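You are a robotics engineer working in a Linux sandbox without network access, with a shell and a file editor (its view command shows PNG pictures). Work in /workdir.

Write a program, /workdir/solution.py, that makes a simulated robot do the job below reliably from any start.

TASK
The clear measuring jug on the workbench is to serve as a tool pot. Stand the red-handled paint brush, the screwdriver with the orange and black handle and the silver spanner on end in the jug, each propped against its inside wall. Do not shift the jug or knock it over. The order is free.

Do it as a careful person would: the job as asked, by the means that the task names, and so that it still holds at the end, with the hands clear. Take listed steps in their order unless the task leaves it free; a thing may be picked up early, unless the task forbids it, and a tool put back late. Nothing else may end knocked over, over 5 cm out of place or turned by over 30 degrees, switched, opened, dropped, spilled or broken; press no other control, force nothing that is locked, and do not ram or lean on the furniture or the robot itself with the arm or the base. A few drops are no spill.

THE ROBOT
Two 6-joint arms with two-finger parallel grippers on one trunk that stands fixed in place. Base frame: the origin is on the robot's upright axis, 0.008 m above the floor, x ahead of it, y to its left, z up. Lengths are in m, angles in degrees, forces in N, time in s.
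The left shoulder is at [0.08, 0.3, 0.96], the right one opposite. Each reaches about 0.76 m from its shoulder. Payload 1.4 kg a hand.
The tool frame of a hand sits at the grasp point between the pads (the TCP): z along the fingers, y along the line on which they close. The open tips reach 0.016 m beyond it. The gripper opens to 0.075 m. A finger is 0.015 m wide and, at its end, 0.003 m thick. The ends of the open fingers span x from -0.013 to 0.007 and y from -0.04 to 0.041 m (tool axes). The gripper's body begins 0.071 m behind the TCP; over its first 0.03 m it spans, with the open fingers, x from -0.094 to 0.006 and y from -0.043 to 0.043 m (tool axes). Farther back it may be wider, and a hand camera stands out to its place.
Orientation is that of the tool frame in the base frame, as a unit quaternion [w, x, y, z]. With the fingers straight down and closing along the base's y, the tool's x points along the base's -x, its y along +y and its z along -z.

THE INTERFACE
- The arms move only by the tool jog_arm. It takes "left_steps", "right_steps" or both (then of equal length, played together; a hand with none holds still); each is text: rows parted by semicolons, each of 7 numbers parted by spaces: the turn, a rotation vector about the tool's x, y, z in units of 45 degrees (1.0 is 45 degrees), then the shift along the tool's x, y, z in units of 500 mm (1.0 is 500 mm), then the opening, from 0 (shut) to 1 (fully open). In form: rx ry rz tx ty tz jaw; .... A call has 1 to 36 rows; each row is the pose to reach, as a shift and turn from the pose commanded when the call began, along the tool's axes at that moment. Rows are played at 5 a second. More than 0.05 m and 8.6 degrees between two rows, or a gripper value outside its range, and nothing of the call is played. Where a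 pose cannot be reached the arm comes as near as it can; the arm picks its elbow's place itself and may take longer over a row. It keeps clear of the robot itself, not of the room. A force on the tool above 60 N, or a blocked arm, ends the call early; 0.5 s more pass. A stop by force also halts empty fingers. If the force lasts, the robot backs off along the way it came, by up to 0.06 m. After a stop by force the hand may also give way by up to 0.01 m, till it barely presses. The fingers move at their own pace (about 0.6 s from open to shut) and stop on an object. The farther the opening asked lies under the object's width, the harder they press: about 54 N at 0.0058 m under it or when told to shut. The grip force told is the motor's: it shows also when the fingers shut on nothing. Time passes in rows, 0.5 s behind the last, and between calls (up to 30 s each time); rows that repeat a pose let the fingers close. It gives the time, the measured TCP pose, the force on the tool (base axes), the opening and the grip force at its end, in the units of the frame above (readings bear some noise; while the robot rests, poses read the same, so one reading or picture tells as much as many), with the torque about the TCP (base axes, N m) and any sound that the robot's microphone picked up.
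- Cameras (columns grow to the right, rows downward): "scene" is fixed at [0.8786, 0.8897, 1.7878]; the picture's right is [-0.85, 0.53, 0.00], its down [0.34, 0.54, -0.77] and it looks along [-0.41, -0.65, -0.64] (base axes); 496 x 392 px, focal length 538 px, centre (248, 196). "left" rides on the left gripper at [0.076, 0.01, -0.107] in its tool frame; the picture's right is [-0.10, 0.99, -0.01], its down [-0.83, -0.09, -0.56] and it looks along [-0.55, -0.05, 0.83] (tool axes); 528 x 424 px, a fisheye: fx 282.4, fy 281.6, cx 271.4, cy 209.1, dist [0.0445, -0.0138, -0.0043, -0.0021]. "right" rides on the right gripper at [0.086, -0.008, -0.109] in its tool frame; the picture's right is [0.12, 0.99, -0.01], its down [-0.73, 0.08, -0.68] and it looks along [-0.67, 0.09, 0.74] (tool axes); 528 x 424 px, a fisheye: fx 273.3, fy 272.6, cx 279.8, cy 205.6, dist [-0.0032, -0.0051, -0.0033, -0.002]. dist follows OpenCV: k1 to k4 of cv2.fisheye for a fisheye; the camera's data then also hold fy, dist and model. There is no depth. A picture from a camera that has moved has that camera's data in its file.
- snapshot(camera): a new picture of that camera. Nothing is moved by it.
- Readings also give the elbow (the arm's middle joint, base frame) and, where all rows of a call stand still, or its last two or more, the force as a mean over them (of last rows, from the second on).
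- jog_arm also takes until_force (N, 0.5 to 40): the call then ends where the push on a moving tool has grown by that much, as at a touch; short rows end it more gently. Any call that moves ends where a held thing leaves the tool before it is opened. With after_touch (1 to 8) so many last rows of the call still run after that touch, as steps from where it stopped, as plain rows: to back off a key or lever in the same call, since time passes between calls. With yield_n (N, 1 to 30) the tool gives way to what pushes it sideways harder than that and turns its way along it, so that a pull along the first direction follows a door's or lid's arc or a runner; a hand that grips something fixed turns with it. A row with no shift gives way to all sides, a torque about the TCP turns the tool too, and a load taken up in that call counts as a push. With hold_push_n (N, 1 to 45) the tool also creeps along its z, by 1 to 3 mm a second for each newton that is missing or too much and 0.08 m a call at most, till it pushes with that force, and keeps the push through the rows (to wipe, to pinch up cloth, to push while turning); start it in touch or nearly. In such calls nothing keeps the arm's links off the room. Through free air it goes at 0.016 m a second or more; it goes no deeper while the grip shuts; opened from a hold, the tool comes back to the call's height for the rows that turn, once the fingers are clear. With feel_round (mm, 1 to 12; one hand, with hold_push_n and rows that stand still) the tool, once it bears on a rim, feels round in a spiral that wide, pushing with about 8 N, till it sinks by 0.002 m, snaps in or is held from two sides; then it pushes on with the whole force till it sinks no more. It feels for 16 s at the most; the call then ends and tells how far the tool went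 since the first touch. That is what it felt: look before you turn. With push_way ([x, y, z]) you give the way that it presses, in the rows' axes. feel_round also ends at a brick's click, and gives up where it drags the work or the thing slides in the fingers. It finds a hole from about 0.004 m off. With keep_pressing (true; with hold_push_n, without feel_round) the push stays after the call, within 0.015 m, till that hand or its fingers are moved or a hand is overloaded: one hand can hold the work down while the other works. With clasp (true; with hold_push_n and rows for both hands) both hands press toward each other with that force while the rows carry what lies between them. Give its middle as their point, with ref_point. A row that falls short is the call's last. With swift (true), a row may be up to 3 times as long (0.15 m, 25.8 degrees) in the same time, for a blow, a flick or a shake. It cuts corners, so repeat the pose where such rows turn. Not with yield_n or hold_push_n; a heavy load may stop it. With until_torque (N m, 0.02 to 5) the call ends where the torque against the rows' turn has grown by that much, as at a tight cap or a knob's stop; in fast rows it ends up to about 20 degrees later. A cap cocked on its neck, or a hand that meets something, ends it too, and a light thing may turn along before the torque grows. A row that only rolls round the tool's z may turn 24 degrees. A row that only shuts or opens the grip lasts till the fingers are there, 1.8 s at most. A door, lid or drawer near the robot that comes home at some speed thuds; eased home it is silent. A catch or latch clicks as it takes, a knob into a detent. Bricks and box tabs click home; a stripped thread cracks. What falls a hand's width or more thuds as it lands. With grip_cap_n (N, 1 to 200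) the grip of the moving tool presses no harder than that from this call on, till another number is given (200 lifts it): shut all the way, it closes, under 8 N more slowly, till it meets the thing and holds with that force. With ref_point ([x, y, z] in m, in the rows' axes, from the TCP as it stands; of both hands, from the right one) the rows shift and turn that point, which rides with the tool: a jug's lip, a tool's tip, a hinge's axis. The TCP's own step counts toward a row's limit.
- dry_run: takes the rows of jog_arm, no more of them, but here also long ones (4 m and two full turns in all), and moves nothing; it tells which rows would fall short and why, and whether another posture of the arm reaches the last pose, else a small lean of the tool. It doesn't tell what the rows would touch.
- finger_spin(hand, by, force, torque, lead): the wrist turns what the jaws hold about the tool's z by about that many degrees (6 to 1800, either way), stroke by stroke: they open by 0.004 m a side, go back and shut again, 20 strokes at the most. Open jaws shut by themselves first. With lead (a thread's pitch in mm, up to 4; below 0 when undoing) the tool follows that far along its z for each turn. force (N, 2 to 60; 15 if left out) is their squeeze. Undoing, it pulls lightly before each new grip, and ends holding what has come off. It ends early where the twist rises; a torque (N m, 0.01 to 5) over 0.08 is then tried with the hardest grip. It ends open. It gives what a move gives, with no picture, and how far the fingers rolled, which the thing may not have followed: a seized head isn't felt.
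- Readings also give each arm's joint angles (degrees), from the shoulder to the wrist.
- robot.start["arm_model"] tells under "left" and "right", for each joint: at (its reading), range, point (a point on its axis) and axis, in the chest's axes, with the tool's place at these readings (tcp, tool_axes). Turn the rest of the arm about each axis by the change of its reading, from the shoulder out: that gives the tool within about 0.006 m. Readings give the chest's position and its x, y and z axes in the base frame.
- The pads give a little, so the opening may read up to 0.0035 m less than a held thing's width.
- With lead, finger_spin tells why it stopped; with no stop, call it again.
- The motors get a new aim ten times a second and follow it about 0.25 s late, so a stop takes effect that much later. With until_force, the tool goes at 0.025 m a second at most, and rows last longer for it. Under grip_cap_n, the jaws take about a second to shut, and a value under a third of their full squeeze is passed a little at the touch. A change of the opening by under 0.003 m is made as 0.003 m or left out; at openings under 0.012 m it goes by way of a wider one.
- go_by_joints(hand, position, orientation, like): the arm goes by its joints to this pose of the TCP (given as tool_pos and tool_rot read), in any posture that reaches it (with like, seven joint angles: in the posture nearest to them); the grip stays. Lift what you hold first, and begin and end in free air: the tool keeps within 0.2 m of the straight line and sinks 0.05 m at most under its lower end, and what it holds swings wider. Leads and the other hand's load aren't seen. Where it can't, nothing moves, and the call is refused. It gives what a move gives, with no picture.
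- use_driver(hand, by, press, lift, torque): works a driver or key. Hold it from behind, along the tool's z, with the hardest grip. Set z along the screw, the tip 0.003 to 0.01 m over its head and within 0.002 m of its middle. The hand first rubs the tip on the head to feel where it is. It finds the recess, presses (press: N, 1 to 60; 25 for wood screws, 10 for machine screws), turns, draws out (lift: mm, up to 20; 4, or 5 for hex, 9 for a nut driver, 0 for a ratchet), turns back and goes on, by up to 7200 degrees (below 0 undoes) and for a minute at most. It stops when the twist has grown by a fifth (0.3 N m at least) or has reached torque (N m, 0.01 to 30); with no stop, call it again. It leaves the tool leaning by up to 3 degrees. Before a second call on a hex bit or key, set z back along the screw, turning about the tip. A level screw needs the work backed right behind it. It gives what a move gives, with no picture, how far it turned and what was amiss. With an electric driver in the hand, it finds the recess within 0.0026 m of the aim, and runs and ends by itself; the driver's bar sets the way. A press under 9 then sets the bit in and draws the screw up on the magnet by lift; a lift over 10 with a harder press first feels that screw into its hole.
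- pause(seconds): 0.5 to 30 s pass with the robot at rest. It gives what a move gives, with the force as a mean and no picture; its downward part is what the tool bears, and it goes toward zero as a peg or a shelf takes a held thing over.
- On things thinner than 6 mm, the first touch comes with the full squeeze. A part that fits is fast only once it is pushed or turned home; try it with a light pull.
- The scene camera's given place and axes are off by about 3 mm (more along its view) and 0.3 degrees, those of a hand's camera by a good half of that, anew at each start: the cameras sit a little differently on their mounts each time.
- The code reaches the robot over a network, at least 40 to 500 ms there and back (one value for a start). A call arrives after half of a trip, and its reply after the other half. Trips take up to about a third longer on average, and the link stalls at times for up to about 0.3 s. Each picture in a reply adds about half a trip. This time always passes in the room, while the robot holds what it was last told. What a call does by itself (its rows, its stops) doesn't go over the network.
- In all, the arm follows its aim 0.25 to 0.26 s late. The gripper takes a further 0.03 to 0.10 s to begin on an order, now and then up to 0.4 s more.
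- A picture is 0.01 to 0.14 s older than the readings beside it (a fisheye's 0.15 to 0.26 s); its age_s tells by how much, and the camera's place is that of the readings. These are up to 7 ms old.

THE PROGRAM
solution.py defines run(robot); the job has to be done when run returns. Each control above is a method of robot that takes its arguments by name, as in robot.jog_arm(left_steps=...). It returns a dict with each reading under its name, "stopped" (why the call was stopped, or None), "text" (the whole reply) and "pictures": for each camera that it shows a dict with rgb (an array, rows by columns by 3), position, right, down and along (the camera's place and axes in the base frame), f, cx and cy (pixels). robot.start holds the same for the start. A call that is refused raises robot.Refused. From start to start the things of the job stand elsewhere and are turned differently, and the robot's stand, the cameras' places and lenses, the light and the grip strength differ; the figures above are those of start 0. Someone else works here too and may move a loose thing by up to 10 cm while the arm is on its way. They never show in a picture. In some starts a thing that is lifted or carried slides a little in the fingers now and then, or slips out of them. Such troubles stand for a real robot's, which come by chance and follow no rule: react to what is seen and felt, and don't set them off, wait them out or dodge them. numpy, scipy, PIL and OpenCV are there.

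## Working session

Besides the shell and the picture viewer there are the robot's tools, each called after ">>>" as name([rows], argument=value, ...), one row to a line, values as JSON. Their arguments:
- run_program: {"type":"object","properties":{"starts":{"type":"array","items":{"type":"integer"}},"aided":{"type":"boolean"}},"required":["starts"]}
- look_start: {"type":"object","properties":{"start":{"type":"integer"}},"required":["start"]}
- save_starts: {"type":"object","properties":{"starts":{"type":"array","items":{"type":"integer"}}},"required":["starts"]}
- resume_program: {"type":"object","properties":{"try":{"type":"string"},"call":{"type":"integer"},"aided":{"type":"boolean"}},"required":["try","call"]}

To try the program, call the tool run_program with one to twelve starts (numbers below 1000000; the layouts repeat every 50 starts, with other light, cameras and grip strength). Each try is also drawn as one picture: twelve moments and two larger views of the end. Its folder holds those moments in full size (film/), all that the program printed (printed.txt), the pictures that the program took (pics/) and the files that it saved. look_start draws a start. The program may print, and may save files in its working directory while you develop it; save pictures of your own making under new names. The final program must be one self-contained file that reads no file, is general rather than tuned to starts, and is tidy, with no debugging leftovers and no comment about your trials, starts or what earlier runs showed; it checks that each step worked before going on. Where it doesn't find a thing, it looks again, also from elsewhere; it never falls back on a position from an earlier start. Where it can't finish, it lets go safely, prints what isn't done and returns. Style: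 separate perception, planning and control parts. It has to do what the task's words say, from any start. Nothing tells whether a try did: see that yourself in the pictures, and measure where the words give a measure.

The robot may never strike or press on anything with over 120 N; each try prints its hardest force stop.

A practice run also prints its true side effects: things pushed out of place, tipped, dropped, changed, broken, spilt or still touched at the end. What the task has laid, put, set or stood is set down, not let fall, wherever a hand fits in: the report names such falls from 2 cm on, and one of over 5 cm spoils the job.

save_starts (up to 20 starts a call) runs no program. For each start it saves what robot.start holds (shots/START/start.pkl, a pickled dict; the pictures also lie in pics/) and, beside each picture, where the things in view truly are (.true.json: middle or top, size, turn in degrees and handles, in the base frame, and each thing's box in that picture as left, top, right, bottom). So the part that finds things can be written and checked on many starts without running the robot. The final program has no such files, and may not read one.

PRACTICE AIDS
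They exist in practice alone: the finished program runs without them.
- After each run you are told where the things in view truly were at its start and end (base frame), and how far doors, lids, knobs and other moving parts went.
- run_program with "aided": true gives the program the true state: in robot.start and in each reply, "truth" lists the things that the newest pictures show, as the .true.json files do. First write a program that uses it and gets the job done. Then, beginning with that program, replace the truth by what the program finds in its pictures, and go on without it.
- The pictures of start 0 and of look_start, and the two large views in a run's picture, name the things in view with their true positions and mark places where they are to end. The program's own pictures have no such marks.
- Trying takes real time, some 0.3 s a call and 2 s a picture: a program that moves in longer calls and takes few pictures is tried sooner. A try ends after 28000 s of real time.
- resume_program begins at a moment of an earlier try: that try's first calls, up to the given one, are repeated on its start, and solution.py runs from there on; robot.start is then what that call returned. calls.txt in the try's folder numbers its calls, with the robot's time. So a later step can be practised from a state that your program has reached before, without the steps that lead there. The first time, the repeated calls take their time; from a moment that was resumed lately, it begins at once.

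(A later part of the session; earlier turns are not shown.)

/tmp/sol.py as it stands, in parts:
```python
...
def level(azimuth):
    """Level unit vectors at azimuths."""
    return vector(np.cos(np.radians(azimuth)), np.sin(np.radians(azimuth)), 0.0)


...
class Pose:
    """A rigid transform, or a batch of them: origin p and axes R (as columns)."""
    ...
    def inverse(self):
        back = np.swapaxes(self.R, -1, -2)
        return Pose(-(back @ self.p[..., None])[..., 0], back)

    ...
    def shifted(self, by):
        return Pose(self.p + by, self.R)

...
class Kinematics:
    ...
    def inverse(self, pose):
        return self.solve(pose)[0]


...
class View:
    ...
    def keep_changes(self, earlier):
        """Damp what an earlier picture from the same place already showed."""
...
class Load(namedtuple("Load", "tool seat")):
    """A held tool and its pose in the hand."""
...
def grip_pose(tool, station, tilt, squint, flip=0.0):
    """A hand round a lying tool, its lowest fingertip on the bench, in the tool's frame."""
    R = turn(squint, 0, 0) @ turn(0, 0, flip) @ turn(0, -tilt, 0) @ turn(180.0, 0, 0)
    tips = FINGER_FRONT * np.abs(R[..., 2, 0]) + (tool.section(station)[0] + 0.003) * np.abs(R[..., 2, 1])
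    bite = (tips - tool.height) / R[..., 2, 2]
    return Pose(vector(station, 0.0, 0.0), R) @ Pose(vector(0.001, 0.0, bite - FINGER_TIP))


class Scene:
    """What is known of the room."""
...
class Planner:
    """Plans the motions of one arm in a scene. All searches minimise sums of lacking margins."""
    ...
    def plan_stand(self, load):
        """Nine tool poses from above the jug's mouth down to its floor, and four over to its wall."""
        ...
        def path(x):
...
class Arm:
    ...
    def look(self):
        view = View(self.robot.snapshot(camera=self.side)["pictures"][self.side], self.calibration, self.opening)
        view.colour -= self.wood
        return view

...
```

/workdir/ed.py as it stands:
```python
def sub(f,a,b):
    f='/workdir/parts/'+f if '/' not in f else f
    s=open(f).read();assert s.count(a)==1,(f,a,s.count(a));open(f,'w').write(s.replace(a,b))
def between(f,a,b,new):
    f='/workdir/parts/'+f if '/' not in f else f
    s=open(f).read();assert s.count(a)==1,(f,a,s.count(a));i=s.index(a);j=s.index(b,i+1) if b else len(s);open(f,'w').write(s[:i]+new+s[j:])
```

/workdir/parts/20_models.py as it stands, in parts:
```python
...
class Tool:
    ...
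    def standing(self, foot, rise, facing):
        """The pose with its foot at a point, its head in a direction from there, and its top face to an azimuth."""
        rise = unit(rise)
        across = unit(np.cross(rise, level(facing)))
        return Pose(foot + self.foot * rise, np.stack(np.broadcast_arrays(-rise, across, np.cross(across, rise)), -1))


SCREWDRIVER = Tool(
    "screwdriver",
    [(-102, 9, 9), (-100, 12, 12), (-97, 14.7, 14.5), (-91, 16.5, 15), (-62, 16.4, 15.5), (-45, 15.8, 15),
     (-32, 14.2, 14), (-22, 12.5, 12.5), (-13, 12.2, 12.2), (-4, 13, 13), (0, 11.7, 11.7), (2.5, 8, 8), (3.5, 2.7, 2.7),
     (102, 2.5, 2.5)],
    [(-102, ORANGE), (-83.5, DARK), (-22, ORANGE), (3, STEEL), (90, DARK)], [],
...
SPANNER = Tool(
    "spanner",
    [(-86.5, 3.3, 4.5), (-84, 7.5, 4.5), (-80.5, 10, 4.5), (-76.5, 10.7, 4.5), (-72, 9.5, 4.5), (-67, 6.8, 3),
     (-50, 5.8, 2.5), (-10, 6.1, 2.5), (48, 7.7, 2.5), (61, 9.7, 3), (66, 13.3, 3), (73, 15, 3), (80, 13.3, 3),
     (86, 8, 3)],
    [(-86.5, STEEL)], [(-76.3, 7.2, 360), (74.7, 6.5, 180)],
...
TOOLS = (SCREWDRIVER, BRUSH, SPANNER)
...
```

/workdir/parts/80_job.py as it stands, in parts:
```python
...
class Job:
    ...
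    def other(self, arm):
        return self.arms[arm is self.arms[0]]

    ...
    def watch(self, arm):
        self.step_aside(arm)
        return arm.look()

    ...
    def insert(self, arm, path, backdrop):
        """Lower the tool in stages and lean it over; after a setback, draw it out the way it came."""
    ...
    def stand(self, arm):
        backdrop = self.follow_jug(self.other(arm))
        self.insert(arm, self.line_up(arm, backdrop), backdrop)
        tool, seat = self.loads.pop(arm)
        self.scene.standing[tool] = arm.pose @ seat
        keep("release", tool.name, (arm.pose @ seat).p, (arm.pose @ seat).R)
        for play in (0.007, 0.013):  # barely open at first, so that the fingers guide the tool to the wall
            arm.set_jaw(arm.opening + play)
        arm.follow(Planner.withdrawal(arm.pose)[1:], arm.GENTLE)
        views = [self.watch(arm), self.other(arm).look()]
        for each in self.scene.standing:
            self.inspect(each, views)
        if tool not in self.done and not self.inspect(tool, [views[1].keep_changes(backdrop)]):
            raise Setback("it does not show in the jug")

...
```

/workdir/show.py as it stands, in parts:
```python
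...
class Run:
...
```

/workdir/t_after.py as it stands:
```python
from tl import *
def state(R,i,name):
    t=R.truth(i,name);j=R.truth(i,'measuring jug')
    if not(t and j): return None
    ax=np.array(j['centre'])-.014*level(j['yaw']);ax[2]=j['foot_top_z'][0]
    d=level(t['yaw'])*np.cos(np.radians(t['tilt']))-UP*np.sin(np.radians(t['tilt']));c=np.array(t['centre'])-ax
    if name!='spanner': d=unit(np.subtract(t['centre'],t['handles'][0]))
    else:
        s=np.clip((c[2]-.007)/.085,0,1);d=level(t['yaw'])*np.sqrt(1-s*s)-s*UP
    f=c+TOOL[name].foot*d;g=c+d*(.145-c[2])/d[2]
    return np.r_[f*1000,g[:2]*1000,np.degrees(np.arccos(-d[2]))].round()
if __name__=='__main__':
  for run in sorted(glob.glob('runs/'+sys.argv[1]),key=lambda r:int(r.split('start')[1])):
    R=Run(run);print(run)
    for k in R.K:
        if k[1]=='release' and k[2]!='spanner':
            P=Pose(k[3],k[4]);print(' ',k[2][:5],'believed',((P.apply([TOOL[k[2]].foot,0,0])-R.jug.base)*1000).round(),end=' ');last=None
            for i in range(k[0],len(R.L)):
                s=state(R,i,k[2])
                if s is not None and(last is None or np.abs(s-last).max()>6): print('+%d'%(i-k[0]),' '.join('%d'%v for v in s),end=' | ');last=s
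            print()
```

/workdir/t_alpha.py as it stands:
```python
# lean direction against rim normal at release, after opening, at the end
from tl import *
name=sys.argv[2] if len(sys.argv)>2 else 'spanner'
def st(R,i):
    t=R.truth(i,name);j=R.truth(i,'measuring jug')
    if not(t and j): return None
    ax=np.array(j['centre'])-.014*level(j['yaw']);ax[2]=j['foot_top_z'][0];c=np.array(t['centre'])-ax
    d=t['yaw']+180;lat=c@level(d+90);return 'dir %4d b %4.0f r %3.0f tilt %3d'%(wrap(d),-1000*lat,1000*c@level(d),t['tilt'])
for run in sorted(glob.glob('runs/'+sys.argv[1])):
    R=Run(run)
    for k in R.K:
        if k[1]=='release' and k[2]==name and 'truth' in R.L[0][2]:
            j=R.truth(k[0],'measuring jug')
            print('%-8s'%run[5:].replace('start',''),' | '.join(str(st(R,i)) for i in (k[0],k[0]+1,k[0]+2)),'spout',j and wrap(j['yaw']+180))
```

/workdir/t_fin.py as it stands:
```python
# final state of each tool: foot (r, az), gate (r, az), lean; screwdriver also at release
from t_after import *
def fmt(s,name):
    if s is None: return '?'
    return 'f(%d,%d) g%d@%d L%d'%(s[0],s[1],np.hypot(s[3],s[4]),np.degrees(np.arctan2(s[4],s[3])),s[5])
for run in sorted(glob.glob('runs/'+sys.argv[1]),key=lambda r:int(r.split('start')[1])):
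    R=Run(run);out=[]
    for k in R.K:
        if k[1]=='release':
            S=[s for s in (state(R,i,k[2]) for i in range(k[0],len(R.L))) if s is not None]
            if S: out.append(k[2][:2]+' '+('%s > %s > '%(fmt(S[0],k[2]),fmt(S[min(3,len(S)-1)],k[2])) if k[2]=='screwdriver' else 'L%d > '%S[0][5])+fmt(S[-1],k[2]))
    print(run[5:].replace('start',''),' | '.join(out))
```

```bash
cd /workdir && export OMP_NUM_THREADS=1; cat > /tmp/e5.py <<'EOF'
import sys; sys.path.insert(0,'/workdir')
from ed import *
sub('80_job.py','''        views = [self.watch(arm), self.other(arm).look()]
''','''        close_up, *views = arm.look(), self.watch(arm), self.other(arm).look()
''')
sub('80_job.py','[views[1].keep_changes(backdrop)]','[close_up, views[1].keep_changes(backdrop)]')
EOF
python /tmp/e5.py; ./build.sh; cat > t_st2.py <<'EOF'
from show import *
sol.note=lambda *a:print(*a) if a[0]=='stand' else None
for run in sorted(glob.glob('runs/'+sys.argv[1])):
    R=Run(run);sc=Scene(None,R.jug,{});print(run)
    for t in TOOLS:
        r=[k for k in R.K if k[1]=='release' and k[2]==t.name][0]
        sc.standing={}
        for u in TOOLS[:TOOLS.index(t)]:
            k=[k for k in R.K if k[1]=='fit' and k[2]==u.name and k[0]<r[0]][-1];sc.standing[u]=Pose(k[3],k[4])
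        Planner(R.C['left' if t is SPANNER else 'right'],sc).plan_stand(Load(t,grip_pose(t,t.hold,12,0).inverse()))
EOF
python t_st2.py '015_start2[2-6]'
```

```text
1683 solution.py
runs/015_start22
stand screwdriver [  -0.001    0.001    0.007   -0.013   -0.167   -0.061  -15.193 -106.875] [0. 0. 0. 0. 0. 0. 0. 0.] [0.   0.   0.   0.   0.01 0.02 0.   0.  ]
stand paint brush [  -0.003   -0.005   -0.01    -0.016   -0.072   -0.04  -120.823 -121.494] [0. 0. 0. 0. 0. 0. 0. 0.] [0. 0. 0. 0. 0. 0. 0. 0.]
stand spanner [ -0.016   0.02   -0.012   0.022  -0.03   -0.025 121.013 118.852] [0.   0.   0.   0.   0.12 0.   0.   0.  ] [0.   0.06 0.25 0.02 0.   0.   0.   0.  ]
runs/015_start23
stand screwdriver [  -0.003    0.       0.01    -0.009   -0.088   -0.104   -7.178 -106.443] [0. 0. 0. 0. 0. 0. 0. 0.] [0.   0.   0.   0.   0.01 0.   0.   0.  ]
stand paint brush [  -0.006   -0.008   -0.012   -0.015   -0.051   -0.018 -125.318 -126.337] [0. 0. 0. 0. 0. 0. 0. 0.] [0.   0.01 0.02 0.   0.   0.   0.   0.  ]
stand spanner [ -0.012   0.02   -0.011   0.018  -0.067   0.095 109.139 105.291] [0.   0.   0.   0.   0.15 0.   0.   0.  ] [0.   0.03 0.16 0.01 0.   0.01 0.   0.  ]
runs/015_start24
stand screwdriver [ -0.002  -0.      0.01   -0.011   0.005  -0.033  -7.498 -93.569] [0. 0. 0. 0. 0. 0. 0. 0.] [0. 0. 0. 0. 0. 0. 0. 0.]
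stand paint brush [  -0.005   -0.007   -0.012   -0.016   -0.037   -0.035 -123.823 -125.255] [0. 0. 0. 0. 0. 0. 0. 0.] [0.   0.   0.01 0.   0.   0.   0.   0.  ]
stand spanner [ -0.015   0.019  -0.012   0.022  -0.052  -0.003 117.545 115.325] [0.   0.   0.   0.   0.14 0.   0.   0.  ] [0.   0.04 0.19 0.01 0.   0.   0.   0.  ]
runs/015_start25
stand screwdriver [ -0.002  -0.      0.009  -0.012  -0.05   -0.06   -1.69  -95.111] [0. 0. 0. 0. 0. 0. 0. 0.] [0. 0. 0. 0. 0. 0. 0. 0.]
stand paint brush [  -0.006   -0.01    -0.011   -0.016   -0.019   -0.013 -123.56  -124.488] [0. 0. 0. 0. 0. 0. 0. 0.] [0.   0.01 0.04 0.   0.   0.   0.   0.  ]
stand spanner [ -0.018   0.018  -0.009   0.022  -0.02   -0.007 124.531 121.623] [0.   0.   0.   0.   0.13 0.   0.   0.  ] [0.   0.04 0.23 0.   0.   0.   0.   0.  ]
runs/015_start26
stand screwdriver [  -0.003   -0.       0.02    -0.007   -0.067   -0.1     -1.776 -104.96 ] [0. 0. 0. 0. 0. 0. 0. 0.] [0. 0. 0. 0. 0. 0. 0. 0.]
stand paint brush [  -0.004   -0.007   -0.01    -0.016   -0.025   -0.052 -121.585 -123.361] [0. 0. 0. 0. 0. 0. 0. 0.] [0. 0. 0. 0. 0. 0. 0. 0.]
stand spanner [ -0.02    0.016  -0.01    0.023  -0.005   0.041 130.125 127.381] [0.   0.   0.   0.   0.12 0.   0.   0.  ] [0.   0.05 0.24 0.01 0.   0.01 0.   0.  ]
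```

```bash
cd /workdir && export OMP_NUM_THREADS=1; cat > t_st2.py <<'EOF'
from show import *
from multiprocessing import Pool
def one(a):
    run,secs=a;out=[]
    def note(*a):
        x=a[2];out.append('%s e%3.0f s%4.0f f%4.0f need %.2f wish %.2f'%(a[1][:2],1000*x[:2]@level(x[6])[:2],x[6],x[7],a[3].max(),a[4].sum()))
    sol.note=note
    for t,s in zip(TOOLS,secs): t.sector=s
    R=Run(run);sc=Scene(None,R.jug,{})
    for t in TOOLS:
        c,p=Planner(R.C['left' if t is SPANNER else 'right'],sc).plan_stand(Load(t,grip_pose(t,t.hold,12,0).inverse()))
        sc.standing[t]=p[-1].shifted([0,.003*(t is SCREWDRIVER),0])
    return run[14:]+' %s '%R.jug.base[:2].round(2)+' | '.join(out)
for secs in eval(sys.argv[2]):
    print(secs)
    for l in Pool(2).map(one,[(r,secs) for r in sorted(glob.glob('runs/'+sys.argv[1]))]): print(l)
EOF
python t_st2.py '01[45]_start2[2-7]' '[(0,-120,120),(0,-90,110),(10,-80,110)]'
```

```text
(0, -120, 120)
27 [ 0.64 -0.  ] sc e -1 s -24 f-127 need 0.00 wish 0.05 | pa e 13 s-135 f-140 need 0.01 wish 0.12 | sp e 25 s 110 f 108 need 0.12 wish 0.32
22 [0.54 0.09] sc e -1 s -15 f-107 need 0.00 wish 0.03 | pa e 13 s-130 f-132 need 0.02 wish 0.09 | sp e 26 s 121 f 118 need 0.12 wish 0.34
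23 [ 0.57 -0.02] sc e -3 s  -7 f-106 need 0.00 wish 0.01 | pa e 13 s-125 f-128 need 0.01 wish 0.09 | sp e 21 s 110 f 105 need 0.16 wish 0.16
24 [0.43 0.05] sc e -2 s  -7 f -94 need 0.00 wish 0.00 | pa e 12 s-127 f-129 need 0.01 wish 0.08 | sp e 23 s 117 f 115 need 0.14 wish 0.24
25 [0.48 0.11] sc e -2 s  -2 f -95 need 0.00 wish 0.00 | pa e 13 s-123 f-126 need 0.01 wish 0.08 | sp e 24 s 123 f 121 need 0.12 wish 0.30
26 [0.5  0.15] sc e -3 s  -2 f-105 need 0.00 wish 0.00 | pa e 13 s-125 f-128 need 0.01 wish 0.09 | sp e 26 s 129 f 127 need 0.11 wish 0.40
(0, -90, 110)
27 [ 0.64 -0.  ] sc e -1 s -24 f-127 need 0.00 wish 0.05 | pa e 13 s-121 f-134 need 0.02 wish 0.20 | sp e 23 s 110 f 108 need 0.15 wish 0.21
22 [0.54 0.09] sc e -1 s -15 f-107 need 0.00 wish 0.03 | pa e 13 s-113 f-122 need 0.03 wish 0.16 | sp e 22 s 121 f 119 need 0.15 wish 0.22
23 [ 0.57 -0.02] sc e -3 s  -7 f-106 need 0.00 wish 0.01 | pa e 13 s-110 f-118 need 0.02 wish 0.15 | sp e 19 s 111 f 106 need 0.19 wish 0.09
24 [0.43 0.05] sc e -2 s  -7 f -94 need 0.00 wish 0.00 | pa e 13 s-110 f-117 need 0.02 wish 0.14 | sp e 20 s 117 f 116 need 0.17 wish 0.13
25 [0.48 0.11] sc e -2 s  -2 f -95 need 0.00 wish 0.00 | pa e 12 s-107 f-113 need 0.02 wish 0.13 | sp e 21 s 123 f 122 need 0.17 wish 0.16
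26 [0.5  0.15] sc e -3 s  -2 f-105 need 0.00 wish 0.00 | pa e 12 s-107 f-115 need 0.02 wish 0.13 | sp e 22 s 129 f 127 need 0.15 wish 0.23
(10, -80, 110)
27 [ 0.64 -0.  ] sc e -2 s -24 f-127 need 0.00 wish 0.10 | pa e 13 s-116 f-129 need 0.03 wish 0.25 | sp e 22 s 110 f 108 need 0.16 wish 0.17
22 [0.54 0.09] sc e -1 s -15 f-107 need 0.00 wish 0.06 | pa e 12 s-110 f-120 need 0.03 wish 0.21 | sp e 22 s 121 f 119 need 0.15 wish 0.20
23 [ 0.57 -0.02] sc e -1 s  -6 f-106 need 0.00 wish 0.03 | pa e 13 s-105 f-113 need 0.02 wish 0.17 | sp e 18 s 113 f 106 need 0.20 wish 0.07
24 [0.43 0.05] sc e -2 s  -5 f -93 need 0.00 wish 0.02 | pa e 12 s-102 f-111 need 0.02 wish 0.17 | sp e 19 s 117 f 116 need 0.20 wish 0.08
25 [0.48 0.11] sc e -3 s   5 f -89 need 0.00 wish 0.00 | pa e 12 s -99 f-107 need 0.02 wish 0.14 | sp e 20 s 123 f 122 need 0.18 wish 0.12
26 [0.5  0.15] sc e -2 s   3 f-101 need 0.00 wish 0.01 | pa e 12 s-100 f-107 need 0.02 wish 0.14 | sp e 21 s 129 f 128 need 0.16 wish 0.19
```

```bash
cd /workdir && python -c "
from ed import *
sub('20_models.py','sector=-120.0','sector=-90.0');sub('20_models.py','sector=120.0','sector=115.0');sub('20_models.py','sector=0.0','sector=5.0')"; ./build.sh
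```

```text
1683 solution.py
```

>>> run_program(starts=[22,24,28,29,30,31,32,34], aided=true)

```text
start 22: the program ran to its end; ended at 319 s after 236 calls; force stops 0; side effects: none; picture: runs/016_start22/film.png
truly, at the start (base frame, m): paint brush middle [0.587, -0.14, 0.873], turned 91.0 degrees; measuring jug middle [0.555, 0.097, 0.937], turned 5.0 degrees; cross screwdriver middle [0.488, -0.255, 0.88], turned -81.0 degrees; spanner middle [0.566, 0.334, 0.868], turned -6.0 degrees; thick screw middle [0.669, 0.377, 0.868], turned -65.0 degrees; pine block middle [0.68, -0.311, 0.886], turned -84.0 degrees; thick screw middle [0.701, 0.327, 0.868], turned 59.0 degrees; thick screw middle [0.716, 0.411, 0.868], turned -87.0 degrees; middle workbench drawer middle [0.695, 0.346, 0.724], slid to 0.0 (shut 0.0, open 0.515); bench battery charger middle [0.772, 0.229, 0.889], turned -80.0 degrees; steel plate middle [0.717, -0.094, 0.868], turned -83.0 degrees; right started screw middle [0.705, 0.536, 0.921], slid to 0.0 (shut 0.0, open 0.022); driver chuck middle [0.742, 0.368, 1.054], turned to 0.0 degrees (shut 0.0, open 360.0); sanding block middle [0.738, 0.112, 0.879], turned 2.0 degrees; right workbench drawer middle [0.709, -0.117, 0.724], slid to 0.0 (shut 0.0, open 0.515); middle started screw middle [0.703, 0.606, 0.921], slid to 0.0 (shut 0.0, open 0.022)
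truly, at the end (base frame, m): paint brush middle [0.534, 0.059, 0.974], turned 75.0 degrees; measuring jug middle [0.555, 0.097, 0.937], turned 4.0 degrees; cross screwdriver middle [0.565, 0.107, 0.969], turned -175.0 degrees; spanner middle [0.519, 0.131, 0.954], turned -52.0 degrees; steel plate middle [0.717, -0.094, 0.868], turned -83.0 degrees; pine block middle [0.68, -0.311, 0.886], turned -84.0 degrees; sanding block middle [0.738, 0.112, 0.879], turned 2.0 degrees; driver chuck middle [0.742, 0.368, 1.054], turned to 0.0 degrees (shut 0.0, open 360.0); thick screw middle [0.701, 0.327, 0.868], turned 59.0 degrees; thick screw middle [0.669, 0.377, 0.868], turned -65.0 degrees; bench charger plug middle [0.774, 0.059, 0.871], turned -86.0 degrees
truly, parts that move: middle workbench drawer slides from 0 (shut) to 515 (open) mm: 0 at the start, 0 to 0 on the way, 0 at the end; right started screw slides from 0 (shut) to 22 (open) mm: 0 at the start, 0 to 0 on the way, 0 at the end; driver chuck turns from 0 (shut) to 360 (open) degrees: 0 at the start, 0 to 0 on the way, 0 at the end; right workbench drawer slides from 0 (shut) to 515 (open) mm: 0 at the start, 0 to 0 on the way, 0 at the end; middle started screw slides from 0 (shut) to 22 (open) mm: 0 at the start, 0 to 0 on the way, 0 at the end; driver trigger slides from 0 (shut) to 7 (open) mm: -0 at the start, -0 to -0 on the way, -0 at the end; driver pack gauge button slides from 0 (shut) to 2 (open) mm: -0 at the start, -0 to -0 on the way, -0 at the end; bench grinder switch turns from -7 (shut) to 7 (open) degrees: -7 at the start, -7 to -7 on the way, -7 at the end
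All three tools stand in the jug

start 24: the program ran to its end; ended at 418 s after 301 calls; force stops 0; side effects: none; picture: runs/016_start24/film.png
truly, at the start (base frame, m): paint brush middle [0.598, -0.244, 0.873], turned -90.0 degrees; measuring jug middle [0.439, 0.066, 0.937], turned 71.0 degrees; cross screwdriver middle [0.402, -0.253, 0.88], turned -60.0 degrees; spanner middle [0.498, 0.278, 0.868], turned 27.0 degrees; thick screw middle [0.586, 0.391, 0.867], turned -72.0 degrees; thick screw middle [0.63, 0.333, 0.867], turned -24.0 degrees; thick screw middle [0.651, 0.282, 0.867], turned 25.0 degrees; middle workbench drawer middle [0.624, 0.309, 0.724], slid to 0.0 (shut 0.0, open 0.515); right started screw middle [0.629, 0.5, 0.921], slid to 0.0 (shut 0.0, open 0.022); bench battery charger middle [0.704, 0.194, 0.889], turned -79.0 degrees; sanding block middle [0.652, 0.065, 0.879], turned 17.0 degrees; middle started screw middle [0.625, 0.57, 0.921], slid to 0.0 (shut 0.0, open 0.022); driver chuck middle [0.735, 0.363, 1.054], turned to 0.0 degrees (shut 0.0, open 360.0); pine block middle [0.69, -0.383, 0.886], turned -93.0 degrees; steel plate middle [0.687, -0.158, 0.868], turned -87.0 degrees; left started screw middle [0.62, 0.639, 0.921], slid to 0.0 (shut 0.0, open 0.022)
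truly, at the end (base frame, m): paint brush middle [0.42, 0.009, 0.974], turned 69.0 degrees; measuring jug middle [0.439, 0.066, 0.937], turned 71.0 degrees; cross screwdriver middle [0.459, 0.057, 0.968], turned -170.0 degrees; spanner middle [0.411, 0.085, 0.953], turned -50.0 degrees; sanding block middle [0.652, 0.065, 0.879], turned 17.0 degrees; steel plate middle [0.687, -0.158, 0.868], turned -87.0 degrees
truly, parts that move: middle workbench drawer slides from 0 (shut) to 515 (open) mm: 0 at the start, 0 to 0 on the way, 0 at the end; right started screw slides from 0 (shut) to 22 (open) mm: 0 at the start, 0 to 0 on the way, 0 at the end; middle started screw slides from 0 (shut) to 22 (open) mm: 0 at the start, 0 to 0 on the way, 0 at the end; driver chuck turns from 0 (shut) to 360 (open) degrees: 0 at the start, 0 to 0 on the way, 0 at the end; left started screw slides from 0 (shut) to 22 (open) mm: 0 at the start, 0 to 0 on the way, 0 at the end; right workbench drawer slides from 0 (shut) to 515 (open) mm: 0 at the start, 0 to 0 on the way, 0 at the end; driver trigger slides from 0 (shut) to 7 (open) mm: -0 at the start, -0 to -0 on the way, -0 at the end; driver pack gauge button slides from 0 (shut) to 2 (open) mm: -0 at the start, -0 to -0 on the way, -0 at the end
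spanner: the left arm was stopped (stopped in row 9 (left hand): the held thing left the tool; the commanded pose is now the measured one)
All three tools stand in the jug

start 28: the program ran to its end; ended at 312 s after 229 calls; force stops 0; side effects: none; picture: runs/016_start28/film.png
truly, at the start (base frame, m): paint brush middle [0.601, -0.236, 0.87], turned -83.0 degrees; measuring jug middle [0.525, 0.063, 0.935], turned -1.0 degrees; cross screwdriver middle [0.476, -0.152, 0.877], turned 68.0 degrees; spanner middle [0.474, 0.258, 0.866], turned -73.0 degrees; thick screw middle [0.58, 0.41, 0.865], turned -13.0 degrees; thick screw middle [0.616, 0.354, 0.865], turned 21.0 degrees; thick screw middle [0.687, 0.301, 0.865], turned 2.0 degrees; middle workbench drawer middle [0.654, 0.344, 0.722], slid to 0.0 (shut 0.0, open 0.515); pine block middle [0.725, -0.324, 0.884], turned -79.0 degrees; right started screw middle [0.652, 0.534, 0.919], slid to 0.0 (shut 0.0, open 0.022); bench battery charger middle [0.738, 0.231, 0.887], turned -77.0 degrees; sanding block middle [0.694, 0.117, 0.877], turned -1.0 degrees; steel plate middle [0.718, -0.116, 0.866], turned -70.0 degrees; right workbench drawer middle [0.697, -0.118, 0.722], slid to 0.0 (shut 0.0, open 0.515); driver chuck middle [0.732, 0.426, 1.052], turned to 0.0 degrees (shut 0.0, open 360.0); middle started screw middle [0.645, 0.604, 0.919], slid to 0.0 (shut 0.0, open 0.022)
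truly, at the end (base frame, m): paint brush middle [0.503, 0.026, 0.972], turned 71.0 degrees; measuring jug middle [0.525, 0.063, 0.935], turned -1.0 degrees; cross screwdriver middle [0.536, 0.072, 0.967], turned -173.0 degrees; spanner middle [0.487, 0.095, 0.951], turned -55.0 degrees; steel plate middle [0.718, -0.116, 0.866], turned -70.0 degrees; bench charger plug middle [0.713, 0.028, 0.869], turned -88.0 degrees; thick screw middle [0.616, 0.354, 0.865], turned 21.0 degrees; sanding block middle [0.694, 0.117, 0.877], turned -1.0 degrees; thick screw middle [0.58, 0.41, 0.865], turned -13.0 degrees; thick screw middle [0.687, 0.301, 0.865], turned 2.0 degrees
truly, parts that move: middle workbench drawer slides from 0 (shut) to 515 (open) mm: 0 at the start, 0 to 0 on the way, 0 at the end; right started screw slides from 0 (shut) to 22 (open) mm: 0 at the start, 0 to 0 on the way, 0 at the end; right workbench drawer slides from 0 (shut) to 515 (open) mm: 0 at the start, 0 to 0 on the way, 0 at the end; driver chuck turns from 0 (shut) to 360 (open) degrees: 0 at the start, 0 to 0 on the way, 0 at the end; middle started screw slides from 0 (shut) to 22 (open) mm: 0 at the start, 0 to 0 on the way, 0 at the end; driver trigger slides from 0 (shut) to 7 (open) mm: -0 at the start, -0 to -0 on the way, -0 at the end; left started screw slides from 0 (shut) to 22 (open) mm: 0 at the start, 0 to 0 on the way, 0 at the end; driver pack gauge button slides from 0 (shut) to 2 (open) mm: -0 at the start, -0 to -0 on the way, -0 at the end
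All three tools stand in the jug

start 29: the program ran to its end; ended at 600 s after 424 calls; force stops 0; side effects: none; picture: runs/016_start29/film.png
truly, at the start (base frame, m): paint brush middle [0.615, -0.249, 0.868], turned -92.0 degrees; measuring jug middle [0.588, 0.004, 0.932], turned 33.0 degrees; cross screwdriver middle [0.476, -0.216, 0.875], turned -84.0 degrees; spanner middle [0.56, 0.22, 0.864], turned 158.0 degrees; thick screw middle [0.728, 0.314, 0.863], turned 12.0 degrees; thick screw middle [0.73, 0.272, 0.863], turned 29.0 degrees; thick screw middle [0.73, 0.388, 0.863], turned -39.0 degrees; pine block middle [0.728, -0.386, 0.882], turned -90.0 degrees; middle workbench drawer middle [0.719, 0.3, 0.72], slid to 0.0 (shut 0.0, open 0.515); steel plate middle [0.737, -0.152, 0.864], turned -68.0 degrees; right started screw middle [0.727, 0.49, 0.917], slid to 0.0 (shut 0.0, open 0.022); right workbench drawer middle [0.737, -0.163, 0.72], slid to -0.0 (shut 0.0, open 0.515); driver chuck middle [0.773, 0.358, 1.05], turned to 0.0 degrees (shut 0.0, open 360.0); bench battery charger middle [0.796, 0.183, 0.885], turned -80.0 degrees; middle started screw middle [0.724, 0.56, 0.917], slid to 0.0 (shut 0.0, open 0.022); sanding block middle [0.763, 0.067, 0.875], turned 2.0 degrees
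truly, at the end (base frame, m): paint brush middle [0.566, -0.025, 0.959], turned 67.0 degrees; measuring jug middle [0.588, 0.003, 0.932], turned 34.0 degrees; cross screwdriver middle [0.476, -0.216, 0.875], turned -84.0 degrees; spanner middle [0.538, 0.012, 0.949], turned -36.0 degrees; steel plate middle [0.737, -0.152, 0.864], turned -68.0 degrees; bench charger plug middle [0.759, -0.003, 0.867], turned -99.0 degrees; pine block middle [0.728, -0.386, 0.882], turned -90.0 degrees; sanding block middle [0.763, 0.067, 0.875], turned 2.0 degrees; thick screw middle [0.73, 0.272, 0.863], turned 29.0 degrees
truly, parts that move: middle workbench drawer slides from 0 (shut) to 515 (open) mm: 0 at the start, 0 to 0 on the way, 0 at the end; right started screw slides from 0 (shut) to 22 (open) mm: 0 at the start, 0 to 0 on the way, 0 at the end; right workbench drawer slides from 0 (shut) to 515 (open) mm: -0 at the start, -0 to -0 on the way, -0 at the end; driver chuck turns from 0 (shut) to 360 (open) degrees: 0 at the start, 0 to 0 on the way, 0 at the end; middle started screw slides from 0 (shut) to 22 (open) mm: 0 at the start, 0 to 0 on the way, 0 at the end; driver trigger slides from 0 (shut) to 7 (open) mm: -0 at the start, -0 to -0 on the way, -0 at the end; left started screw slides from 0 (shut) to 22 (open) mm: 0 at the start, 0 to 0 on the way, 0 at the end; driver pack gauge button slides from 0 (shut) to 2 (open) mm: -0 at the start, -0 to -0 on the way, -0 at the end
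screwdriver: the fingers missed it
screwdriver: the fingers missed it
screwdriver: the fingers missed it
paint brush: the right arm was stopped (stopped in row 10 (right hand): the held thing left the tool; the commanded pose is now the measured one)
spanner: the left arm was stopped (stopped in row 13 (left hand): the held thing left the tool; the commanded pose is now the measured one)
screwdriver: the fingers missed it
screwdriver: the fingers missed it
screwdriver: the fingers missed it
Not standing in the jug: screwdriver

start 30: the program ran to its end; ended at 420 s after 305 calls; force stops 0; side effects: none; picture: runs/016_start30/film.png
truly, at the start (base frame, m): paint brush middle [0.58, -0.117, 0.864], turned -103.0 degrees; measuring jug middle [0.479, 0.094, 0.928], turned 174.0 degrees; cross screwdriver middle [0.423, -0.162, 0.871], turned -92.0 degrees; spanner middle [0.508, 0.255, 0.859], turned 45.0 degrees; pine block middle [0.68, -0.395, 0.878], turned -83.0 degrees; thick screw middle [0.706, 0.299, 0.859], turned -12.0 degrees; thick screw middle [0.712, 0.261, 0.859], turned -13.0 degrees; thick screw middle [0.709, 0.4, 0.859], turned -18.0 degrees; middle workbench drawer middle [0.697, 0.305, 0.716], slid to 0.0 (shut 0.0, open 0.515); steel plate middle [0.71, -0.137, 0.86], turned -87.0 degrees; right workbench drawer middle [0.684, -0.158, 0.716], slid to 0.0 (shut 0.0, open 0.515); driver chuck middle [0.733, 0.349, 1.046], turned to 0.0 degrees (shut 0.0, open 360.0); right started screw middle [0.717, 0.494, 0.912], slid to 0.0 (shut 0.0, open 0.022); bench battery charger middle [0.767, 0.183, 0.881], turned -84.0 degrees; sanding block middle [0.726, 0.069, 0.871], turned -2.0 degrees; middle started screw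 middle [0.719, 0.564, 0.912], slid to 0.0 (shut 0.0, open 0.022)
truly, at the end (base frame, m): paint brush middle [0.492, 0.055, 0.965], turned 82.0 degrees; measuring jug middle [0.478, 0.094, 0.928], turned 174.0 degrees; cross screwdriver middle [0.497, 0.095, 0.949], turned -167.0 degrees; spanner middle [0.473, 0.129, 0.945], turned -54.0 degrees; steel plate middle [0.71, -0.137, 0.86], turned -87.0 degrees; sanding block middle [0.726, 0.069, 0.871], turned -2.0 degrees
truly, parts that move: middle workbench drawer slides from 0 (shut) to 515 (open) mm: 0 at the start, 0 to 0 on the way, 0 at the end; right workbench drawer slides from 0 (shut) to 515 (open) mm: 0 at the start, 0 to 0 on the way, 0 at the end; driver chuck turns from 0 (shut) to 360 (open) degrees: 0 at the start, 0 to 0 on the way, 0 at the end; right started screw slides from 0 (shut) to 22 (open) mm: 0 at the start, 0 to 0 on the way, 0 at the end; middle started screw slides from 0 (shut) to 22 (open) mm: 0 at the start, 0 to 0 on the way, 0 at the end; driver trigger slides from 0 (shut) to 7 (open) mm: -0 at the start, -0 to -0 on the way, -0 at the end; left started screw slides from 0 (shut) to 22 (open) mm: 0 at the start, 0 to 0 on the way, 0 at the end; driver pack gauge button slides from 0 (shut) to 2 (open) mm: -0 at the start, -0 to -0 on the way, -0 at the end
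spanner: the left arm was stopped (stopped in row 13 (left hand): the held thing left the tool; the commanded pose is now the measured one)
spanner: the left arm was stopped (stopped in row 6 (left hand): the held thing left the tool; the commanded pose is now the measured one)
All three tools stand in the jug

start 31: the program ran to its end; ended at 341 s after 256 calls; force stops 0; side effects: none; picture: runs/016_start31/film.png
truly, at the start (base frame, m): paint brush middle [0.585, -0.255, 0.863], turned 87.0 degrees; measuring jug middle [0.569, 0.007, 0.927], turned -103.0 degrees; cross screwdriver middle [0.472, -0.27, 0.87], turned -94.0 degrees; spanner middle [0.518, 0.267, 0.858], turned -129.0 degrees; thick screw middle [0.603, 0.289, 0.858], turned 26.0 degrees; thick screw middle [0.595, 0.358, 0.858], turned -30.0 degrees; thick screw middle [0.681, 0.232, 0.858], turned 31.0 degrees; right started screw middle [0.668, 0.465, 0.911], slid to 0.0 (shut 0.0, open 0.022); middle workbench drawer middle [0.667, 0.274, 0.714], slid to 0.0 (shut 0.0, open 0.515); pine block middle [0.71, -0.364, 0.876], turned -138.0 degrees; middle started screw middle [0.663, 0.535, 0.911], slid to 0.0 (shut 0.0, open 0.022); right workbench drawer middle [0.701, -0.188, 0.714], slid to 0.0 (shut 0.0, open 0.515); steel plate middle [0.739, -0.169, 0.858], turned -81.0 degrees; driver chuck middle [0.729, 0.332, 1.044], turned to 0.0 degrees (shut 0.0, open 360.0); bench battery charger middle [0.749, 0.16, 0.879], turned -78.0 degrees; left started screw middle [0.658, 0.604, 0.911], slid to 0.0 (shut 0.0, open 0.022)
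truly, at the end (base frame, m): paint brush middle [0.559, -0.016, 0.964], turned 64.0 degrees; measuring jug middle [0.567, 0.007, 0.927], turned -103.0 degrees; cross screwdriver middle [0.574, 0.023, 0.949], turned -170.0 degrees; spanner middle [0.551, 0.056, 0.943], turned -67.0 degrees; thick screw middle [0.603, 0.289, 0.858], turned 26.0 degrees; bench charger plug middle [0.731, -0.042, 0.861], turned -82.0 degrees; steel plate middle [0.739, -0.169, 0.858], turned -81.0 degrees; sanding block middle [0.72, 0.043, 0.869], turned 4.0 degrees; thick screw middle [0.681, 0.232, 0.858], turned 31.0 degrees; pine block middle [0.71, -0.364, 0.876], turned -138.0 degrees; thick screw middle [0.595, 0.358, 0.858], turned -30.0 degrees; driver chuck middle [0.729, 0.332, 1.044], turned to 0.0 degrees (shut 0.0, open 360.0); bench battery charger middle [0.749, 0.16, 0.879], turned -78.0 degrees; sponge middle [0.855, -0.093, 0.871]
truly, parts that move: right started screw slides from 0 (shut) to 22 (open) mm: 0 at the start, 0 to 0 on the way, 0 at the end; middle workbench drawer slides from 0 (shut) to 515 (open) mm: 0 at the start, 0 to 0 on the way, 0 at the end; middle started screw slides from 0 (shut) to 22 (open) mm: 0 at the start, 0 to 0 on the way, 0 at the end; right workbench drawer slides from 0 (shut) to 515 (open) mm: 0 at the start, 0 to 0 on the way, 0 at the end; driver chuck turns from 0 (shut) to 360 (open) degrees: 0 at the start, 0 to 0 on the way, 0 at the end; left started screw slides from 0 (shut) to 22 (open) mm: 0 at the start, 0 to 0 on the way, 0 at the end; driver trigger slides from 0 (shut) to 7 (open) mm: -0 at the start, -0 to -0 on the way, -0 at the end; driver pack gauge button slides from 0 (shut) to 2 (open) mm: -0 at the start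, -0 to -0 on the way, -0 at the end
spanner: the left arm was stopped (stopped in row 9 (left hand): the held thing left the tool; the commanded pose is now the measured one)
All three tools stand in the jug

start 32: the program ran to its end; ended at 557 s after 321 calls; force stops 0; side effects: none; picture: runs/016_start32/film.png
truly, at the start (base frame, m): paint brush middle [0.512, -0.212, 0.877], turned -62.0 degrees; measuring jug middle [0.428, 0.017, 0.941], turned -157.0 degrees; cross screwdriver middle [0.405, -0.269, 0.884], turned -60.0 degrees; spanner middle [0.41, 0.203, 0.872], turned -170.0 degrees; thick screw middle [0.525, 0.293, 0.871], turned -47.0 degrees; steel plate middle [0.647, -0.18, 0.872], turned -79.0 degrees; pine block middle [0.66, -0.388, 0.89], turned -122.0 degrees; right workbench drawer middle [0.627, -0.19, 0.728], slid to 0.0 (shut 0.0, open 0.515); thick screw middle [0.534, 0.237, 0.871], turned -24.0 degrees; thick screw middle [0.607, 0.341, 0.871], turned -83.0 degrees; bench charger plug middle [0.625, -0.004, 0.875], turned -92.0 degrees; driver chuck middle [0.664, 0.318, 1.058], turned to 0.0 degrees (shut 0.0, open 360.0)
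truly, at the end (base frame, m): paint brush middle [0.433, -0.016, 0.979], turned 71.0 degrees; measuring jug middle [0.428, 0.017, 0.941], turned -157.0 degrees; cross screwdriver middle [0.47, 0.032, 0.972], turned -164.0 degrees; spanner middle [0.426, 0.059, 0.957], turned -64.0 degrees; thick screw middle [0.534, 0.237, 0.871], turned -24.0 degrees; bench charger plug middle [0.625, -0.004, 0.875], turned -92.0 degrees; steel plate middle [0.647, -0.18, 0.872], turned -79.0 degrees; thick screw middle [0.525, 0.293, 0.871], turned -47.0 degrees; sanding block middle [0.624, 0.045, 0.883], turned -4.0 degrees
truly, parts that move: right workbench drawer slides from 0 (shut) to 515 (open) mm: 0 at the start, 0 to 0 on the way, 0 at the end; driver chuck turns from 0 (shut) to 360 (open) degrees: 0 at the start, 0 to 0 on the way, 0 at the end; driver trigger slides from 0 (shut) to 7 (open) mm: -0 at the start, -0 to -0 on the way, -0 at the end; middle workbench drawer slides from 0 (shut) to 515 (open) mm: 0 at the start, 0 to 0 on the way, 0 at the end; right started screw slides from 0 (shut) to 22 (open) mm: 0 at the start, 0 to 0 on the way, 0 at the end; middle started screw slides from 0 (shut) to 22 (open) mm: 0 at the start, 0 to 0 on the way, 0 at the end; left started screw slides from 0 (shut) to 22 (open) mm: 0 at the start, 0 to 0 on the way, 0 at the end; driver pack gauge button slides from 0 (shut) to 2 (open) mm: -0 at the start, -0 to -0 on the way, -0 at the end
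spanner: the left arm was stopped (stopped in row 6 (left hand): the held thing left the tool; the commanded pose is now the measured one)
spanner: the left arm was stopped (stopped in row 6 (left hand): the held thing left the tool; the commanded pose is now the measured one)
All three tools stand in the jug

start 34: the program ran to its end; ended at 542 s after 405 calls; force stops 0; side effects: none; picture: runs/016_start34/film.png
truly, at the start (base frame, m): paint brush middle [0.571, -0.218, 0.861], turned -86.0 degrees; measuring jug middle [0.508, -0.007, 0.925], turned -157.0 degrees; cross screwdriver middle [0.472, -0.285, 0.868], turned 70.0 degrees; spanner middle [0.498, 0.161, 0.856], turned -28.0 degrees; thick screw middle [0.59, 0.289, 0.856], turned -72.0 degrees; thick screw middle [0.646, 0.296, 0.856], turned -48.0 degrees; thick screw middle [0.642, 0.208, 0.856], turned 35.0 degrees; pine block middle [0.684, -0.431, 0.875], turned -115.0 degrees; steel plate middle [0.702, -0.219, 0.857], turned -83.0 degrees; middle workbench drawer middle [0.667, 0.229, 0.713], slid to 0.0 (shut 0.0, open 0.515); bench charger plug middle [0.718, -0.087, 0.86], turned -91.0 degrees; bench battery charger middle [0.737, 0.108, 0.878], turned -83.0 degrees; left started screw middle [0.691, 0.559, 0.909], slid to 0.0 (shut 0.0, open 0.022); wire brush middle [0.799, -0.365, 0.873], turned -98.0 degrees; sanding block middle [0.686, -0.007, 0.868], turned 1.0 degrees; sponge middle [0.818, -0.155, 0.869]
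truly, at the end (base frame, m): paint brush middle [0.508, -0.037, 0.962], turned 70.0 degrees; measuring jug middle [0.508, -0.007, 0.925], turned -157.0 degrees; cross screwdriver middle [0.552, 0.002, 0.957], turned -162.0 degrees; spanner middle [0.499, 0.034, 0.942], turned -66.0 degrees; steel plate middle [0.702, -0.219, 0.857], turned -83.0 degrees; sanding block middle [0.686, -0.007, 0.868], turned 1.0 degrees; bench charger plug middle [0.718, -0.087, 0.86], turned -91.0 degrees; thick screw middle [0.642, 0.208, 0.856], turned 35.0 degrees; thick screw middle [0.59, 0.289, 0.856], turned -72.0 degrees; thick screw middle [0.646, 0.296, 0.856], turned -48.0 degrees; pine block middle [0.684, -0.431, 0.875], turned -115.0 degrees
truly, parts that move: middle workbench drawer slides from 0 (shut) to 515 (open) mm: 0 at the start, 0 to 0 on the way, 0 at the end; left started screw slides from 0 (shut) to 22 (open) mm: 0 at the start, 0 to 0 on the way, 0 at the end; driver trigger slides from 0 (shut) to 7 (open) mm: -0 at the start, -0 to -0 on the way, -0 at the end; driver chuck turns from 0 (shut) to 360 (open) degrees: 0 at the start, 0 to 0 on the way, 0 at the end; right started screw slides from 0 (shut) to 22 (open) mm: 0 at the start, 0 to 0 on the way, 0 at the end; middle started screw slides from 0 (shut) to 22 (open) mm: 0 at the start, 0 to 0 on the way, 0 at the end; driver pack gauge button slides from 0 (shut) to 2 (open) mm: -0 at the start, -0 to -0 on the way, -0 at the end; right workbench drawer slides from 0 (shut) to 515 (open) mm: 0 at the start, 0 to 0 on the way, 0 at the end
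spanner: the left arm was stopped (stopped in row 1 (left hand): the held thing left the tool; the commanded pose is now the measured one)
spanner: it does not show in the jug
spanner: it was not found
spanner: it was not found
spanner: it was not found
spanner: it was not found
Not standing in the jug: spanner
```

```bash
cd /workdir && export OMP_NUM_THREADS=1; python t_fin.py '016_*'; python t_alpha.py '016_*'; python tl.py '016_*' 'XXX' | grep -v release | cut -c1-130; grep -n "missed" -B8 runs/016_start29/notes.txt | head -22 | cut -c1-170; for d in runs/016_*; do echo -n "$d: "; grep "standing" $d/notes.txt | python -c "
import sys,re
print(' '.join('%s:%.2f'%(l.split()[2][:2],max(map(float,re.findall(r'\[([^\[]*)\]\s*$',l)[0].split()))) for l in sys.stdin))"; done
```

```text
016_22 sc f(-2,7) g35@22 L15 > f(-3,7) g37@21 L16 > f(-5,7) g37@18 L17 | pa L14 > f(2,-4) g49@-101 L18 | sp L9 > f(-11,20) g54@123 L12
016_24 sc f(-5,-1) g34@10 L16 > f(-6,-1) g37@10 L18 > f(-6,-1) g37@10 L18 | pa L11 > f(-1,-11) g58@-109 L19 | sp L12 > f(-9,15) g55@126 L15
016_28 sc f(-2,5) g37@15 L16 > f(-2,5) g37@15 L16 > f(-2,5) g37@15 L16 | pa L15 > f(4,-5) g49@-104 L18 | sp L12 > f(-11,13) g55@126 L15
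016_29 pa L15 > f(12,33) g50@-114 L31 | sp L12 > f(-20,4) g57@152 L15
016_30 sc f(0,-8) g36@7 L15 > f(-53,-12) g42@16 L36 > f(-53,-10) g42@13 L35 | pa L9 > f(5,-3) g49@-92 L18 | sp L12 > f(-6,18) g56@119 L15
016_31 sc f(-4,-4) g34@10 L16 > f(-53,-8) g37@14 L34 > f(-52,-8) g38@13 L34 | pa L10 > f(2,-8) g48@-109 L17 | sp L12 > f(-10,15) g55@117 L15
016_32 sc f(-2,-3) g36@7 L16 > f(-5,1) g45@16 L20 > f(-5,1) g45@16 L20 | pa L12 > f(2,-11) g48@-103 L15 | sp L12 > f(-5,16) g54@113 L15
016_34 sc f(4,-6) g38@6 L14 > f(2,-5) g43@9 L17 > f(2,-7) g43@10 L18 | pa L13 > f(-1,-5) g49@-110 L17 | sp L0 > f(-13,15) g56@119 L15
016_22   dir  125 b    4 r  35 tilt 100 | dir  128 b    4 r  41 tilt 103 | dir  128 b    4 r  41 tilt 103 spout -176.0
016_24   dir  129 b    3 r  36 tilt 100 | dir  130 b    3 r  40 tilt 103 | dir  130 b    3 r  40 tilt 103 spout -109.0
016_28   dir  123 b   -1 r  36 tilt 101 | dir  125 b   -1 r  40 tilt 104 | dir  125 b   -1 r  40 tilt 104 spout 179.0
016_29   dir  143 b   -9 r  38 tilt 101 | dir  144 b   -9 r  41 tilt 103 | dir  144 b   -9 r  41 tilt 103 spout -146.0
016_30   dir  128 b    8 r  38 tilt  81 | dir  126 b    6 r  41 tilt  78 | dir  126 b    6 r  41 tilt  78 spout -6.0
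016_31   dir  112 b   -4 r  35 tilt 102 | dir  113 b   -4 r  40 tilt 105 | dir  113 b   -4 r  40 tilt 105 spout 77.0
016_32   dir  118 b    3 r  34 tilt  78 | dir  116 b    3 r  39 tilt  75 | dir  116 b    3 r  39 tilt  75 spout 23.0
016_34   dir  114 b   -4 r  40 tilt 101 | dir  114 b   -6 r  41 tilt 102 | dir  114 b   -6 r  41 tilt 102 spout 23.0
== runs/016_start22
== runs/016_start24
== runs/016_start28
== runs/016_start29
206 JUG [ 0. -2.  0.] tilt 0
== runs/016_start30
== runs/016_start31
152 JUG [-2.  0.  0.] tilt 0
== runs/016_start32
== runs/016_start34
53-[64] right 1 [ 0.4663 -0.14    0.8649] lag [-0.7  0.2 -6.6] F [-0.4, 0.2, 3.1] w 0.0609 
54-[65] right 1 [ 0.4664 -0.1402  0.8647] lag [-0.8  0.4 -9.4] F [0.4, 1.0, 4.5] w 0.0609 
55-[66] right 1 [ 0.4669 -0.1406  0.8644] lag [ -1.3   0.8 -12.1] F [-0.4, 0.5, 4.8] w 0.0609 
56-[67] right 1 [ 0.4669 -0.1407  0.8646] lag [-1.3  0.9 -9.3] F [-1.9, -0.6, 4.0] w 0.0609 
57-[67] touch [  7.    4.2   0.4  -2.8  -5.6  -9.4 -12.1 -13.6 -13.8 -14.1] off [-0.1  3.1 13.6]
58-[68] sight screwdriver 0.48 [-0.1  0.3] 0.8
59-[69] right 3 [ 0.4667 -0.1407  0.8645] lag [-1.1  0.9 -9.2] F [-4.5, -1.9, 2.1] w 0.0592 
60-[70] right 3 [ 0.4657 -0.141   0.8653] lag [ -0.1   1.2 -10. ] F [-2.0, -1.1, -0.3] w 0.0612 
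61:[70] SETBACK screwdriver the fingers missed it
--
80-[85] right 1 [ 0.4674 -0.1409  0.8655] lag [-0.1 -2.9 -5.1] F [0.3, 1.5, 1.9] w 0.0612 
81-[86] right 1 [ 0.4675 -0.1409  0.8651] lag [-0.2 -2.9 -7.7] F [-1.8, 0.6, 3.2] w 0.0612 
82-[87] right 1 [ 0.4674 -0.141   0.8648] lag [ -0.1  -2.8 -10.4] F [-0.7, 0.8, 5.2] w 0.0612 
83-[88] right 1 [ 0.4674 -0.141   0.8651] lag [-0.1 -2.8 -7.7] F [-1.8, 0.3, 2.8] w 0.0612 
84-[88] touch [  5.    1.3  -1.5  -4.4  -7.6  -9.6 -12.9 -13.3 -13.6] off [-2.1  2.8 12.9]
85-[89] sight screwdriver 0.49 [-0.6  0.6] 0.6
86-[90] right 3 [ 0.4669 -0.1412  0.865 ] lag [ 0.4 -2.7 -7.6] F [-3.3, 0.1, 1.8] w 0.0585 
87-[91] right 3 [ 0.466  -0.1398  0.8658] lag [ 1.3 -4.  -8.4] F [0.7, -0.4, -0.1] w 0.0605 
88:[91] SETBACK screwdriver the fingers missed it
--
107-[106] right 1 [ 0.466  -0.1401  0.8658] lag [-2.3  1.1 -5.3] F [-0.3, -0.9, 2.5] w 0.0605 
108-[107] right 1 [ 0.4661 -0.14    0.8649] lag [-2.4  1.  -7.4] F [2.4, 0.4, 3.4] w 0.0605 
runs/016_start22: sc:0.68 sc:0.62 pa:0.61 sc:0.52 pa:0.61 sp:0.23 sp:0.34
runs/016_start24: sc:0.82 sc:0.64 pa:0.60 sc:0.49 pa:0.58 sp:0.25 sp:0.35
runs/016_start28: sc:0.75 sc:0.61 pa:0.60 sc:0.55 pa:0.57 sp:0.25
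runs/016_start29: pa:0.63 pa:0.57 sp:0.24 sp:0.40
runs/016_start30: sc:0.64 sc:0.64 pa:0.59 sc:0.54 pa:0.54 sp:0.25 sp:0.42
runs/016_start31: sc:0.71 sc:0.60 pa:0.60 sc:0.52 pa:0.57 sp:0.22 sp:0.29
runs/016_start32: sc:0.77 sc:0.60 pa:0.64 sc:0.41 pa:0.65 sp:0.23 sp:0.41
runs/016_start34: sc:0.66 sc:0.42 pa:0.62 sc:0.29 pa:0.61 sp:0.14 sp:0.23 sp:0.15 sp:0.14 sp:0.16 sp:0.16
```

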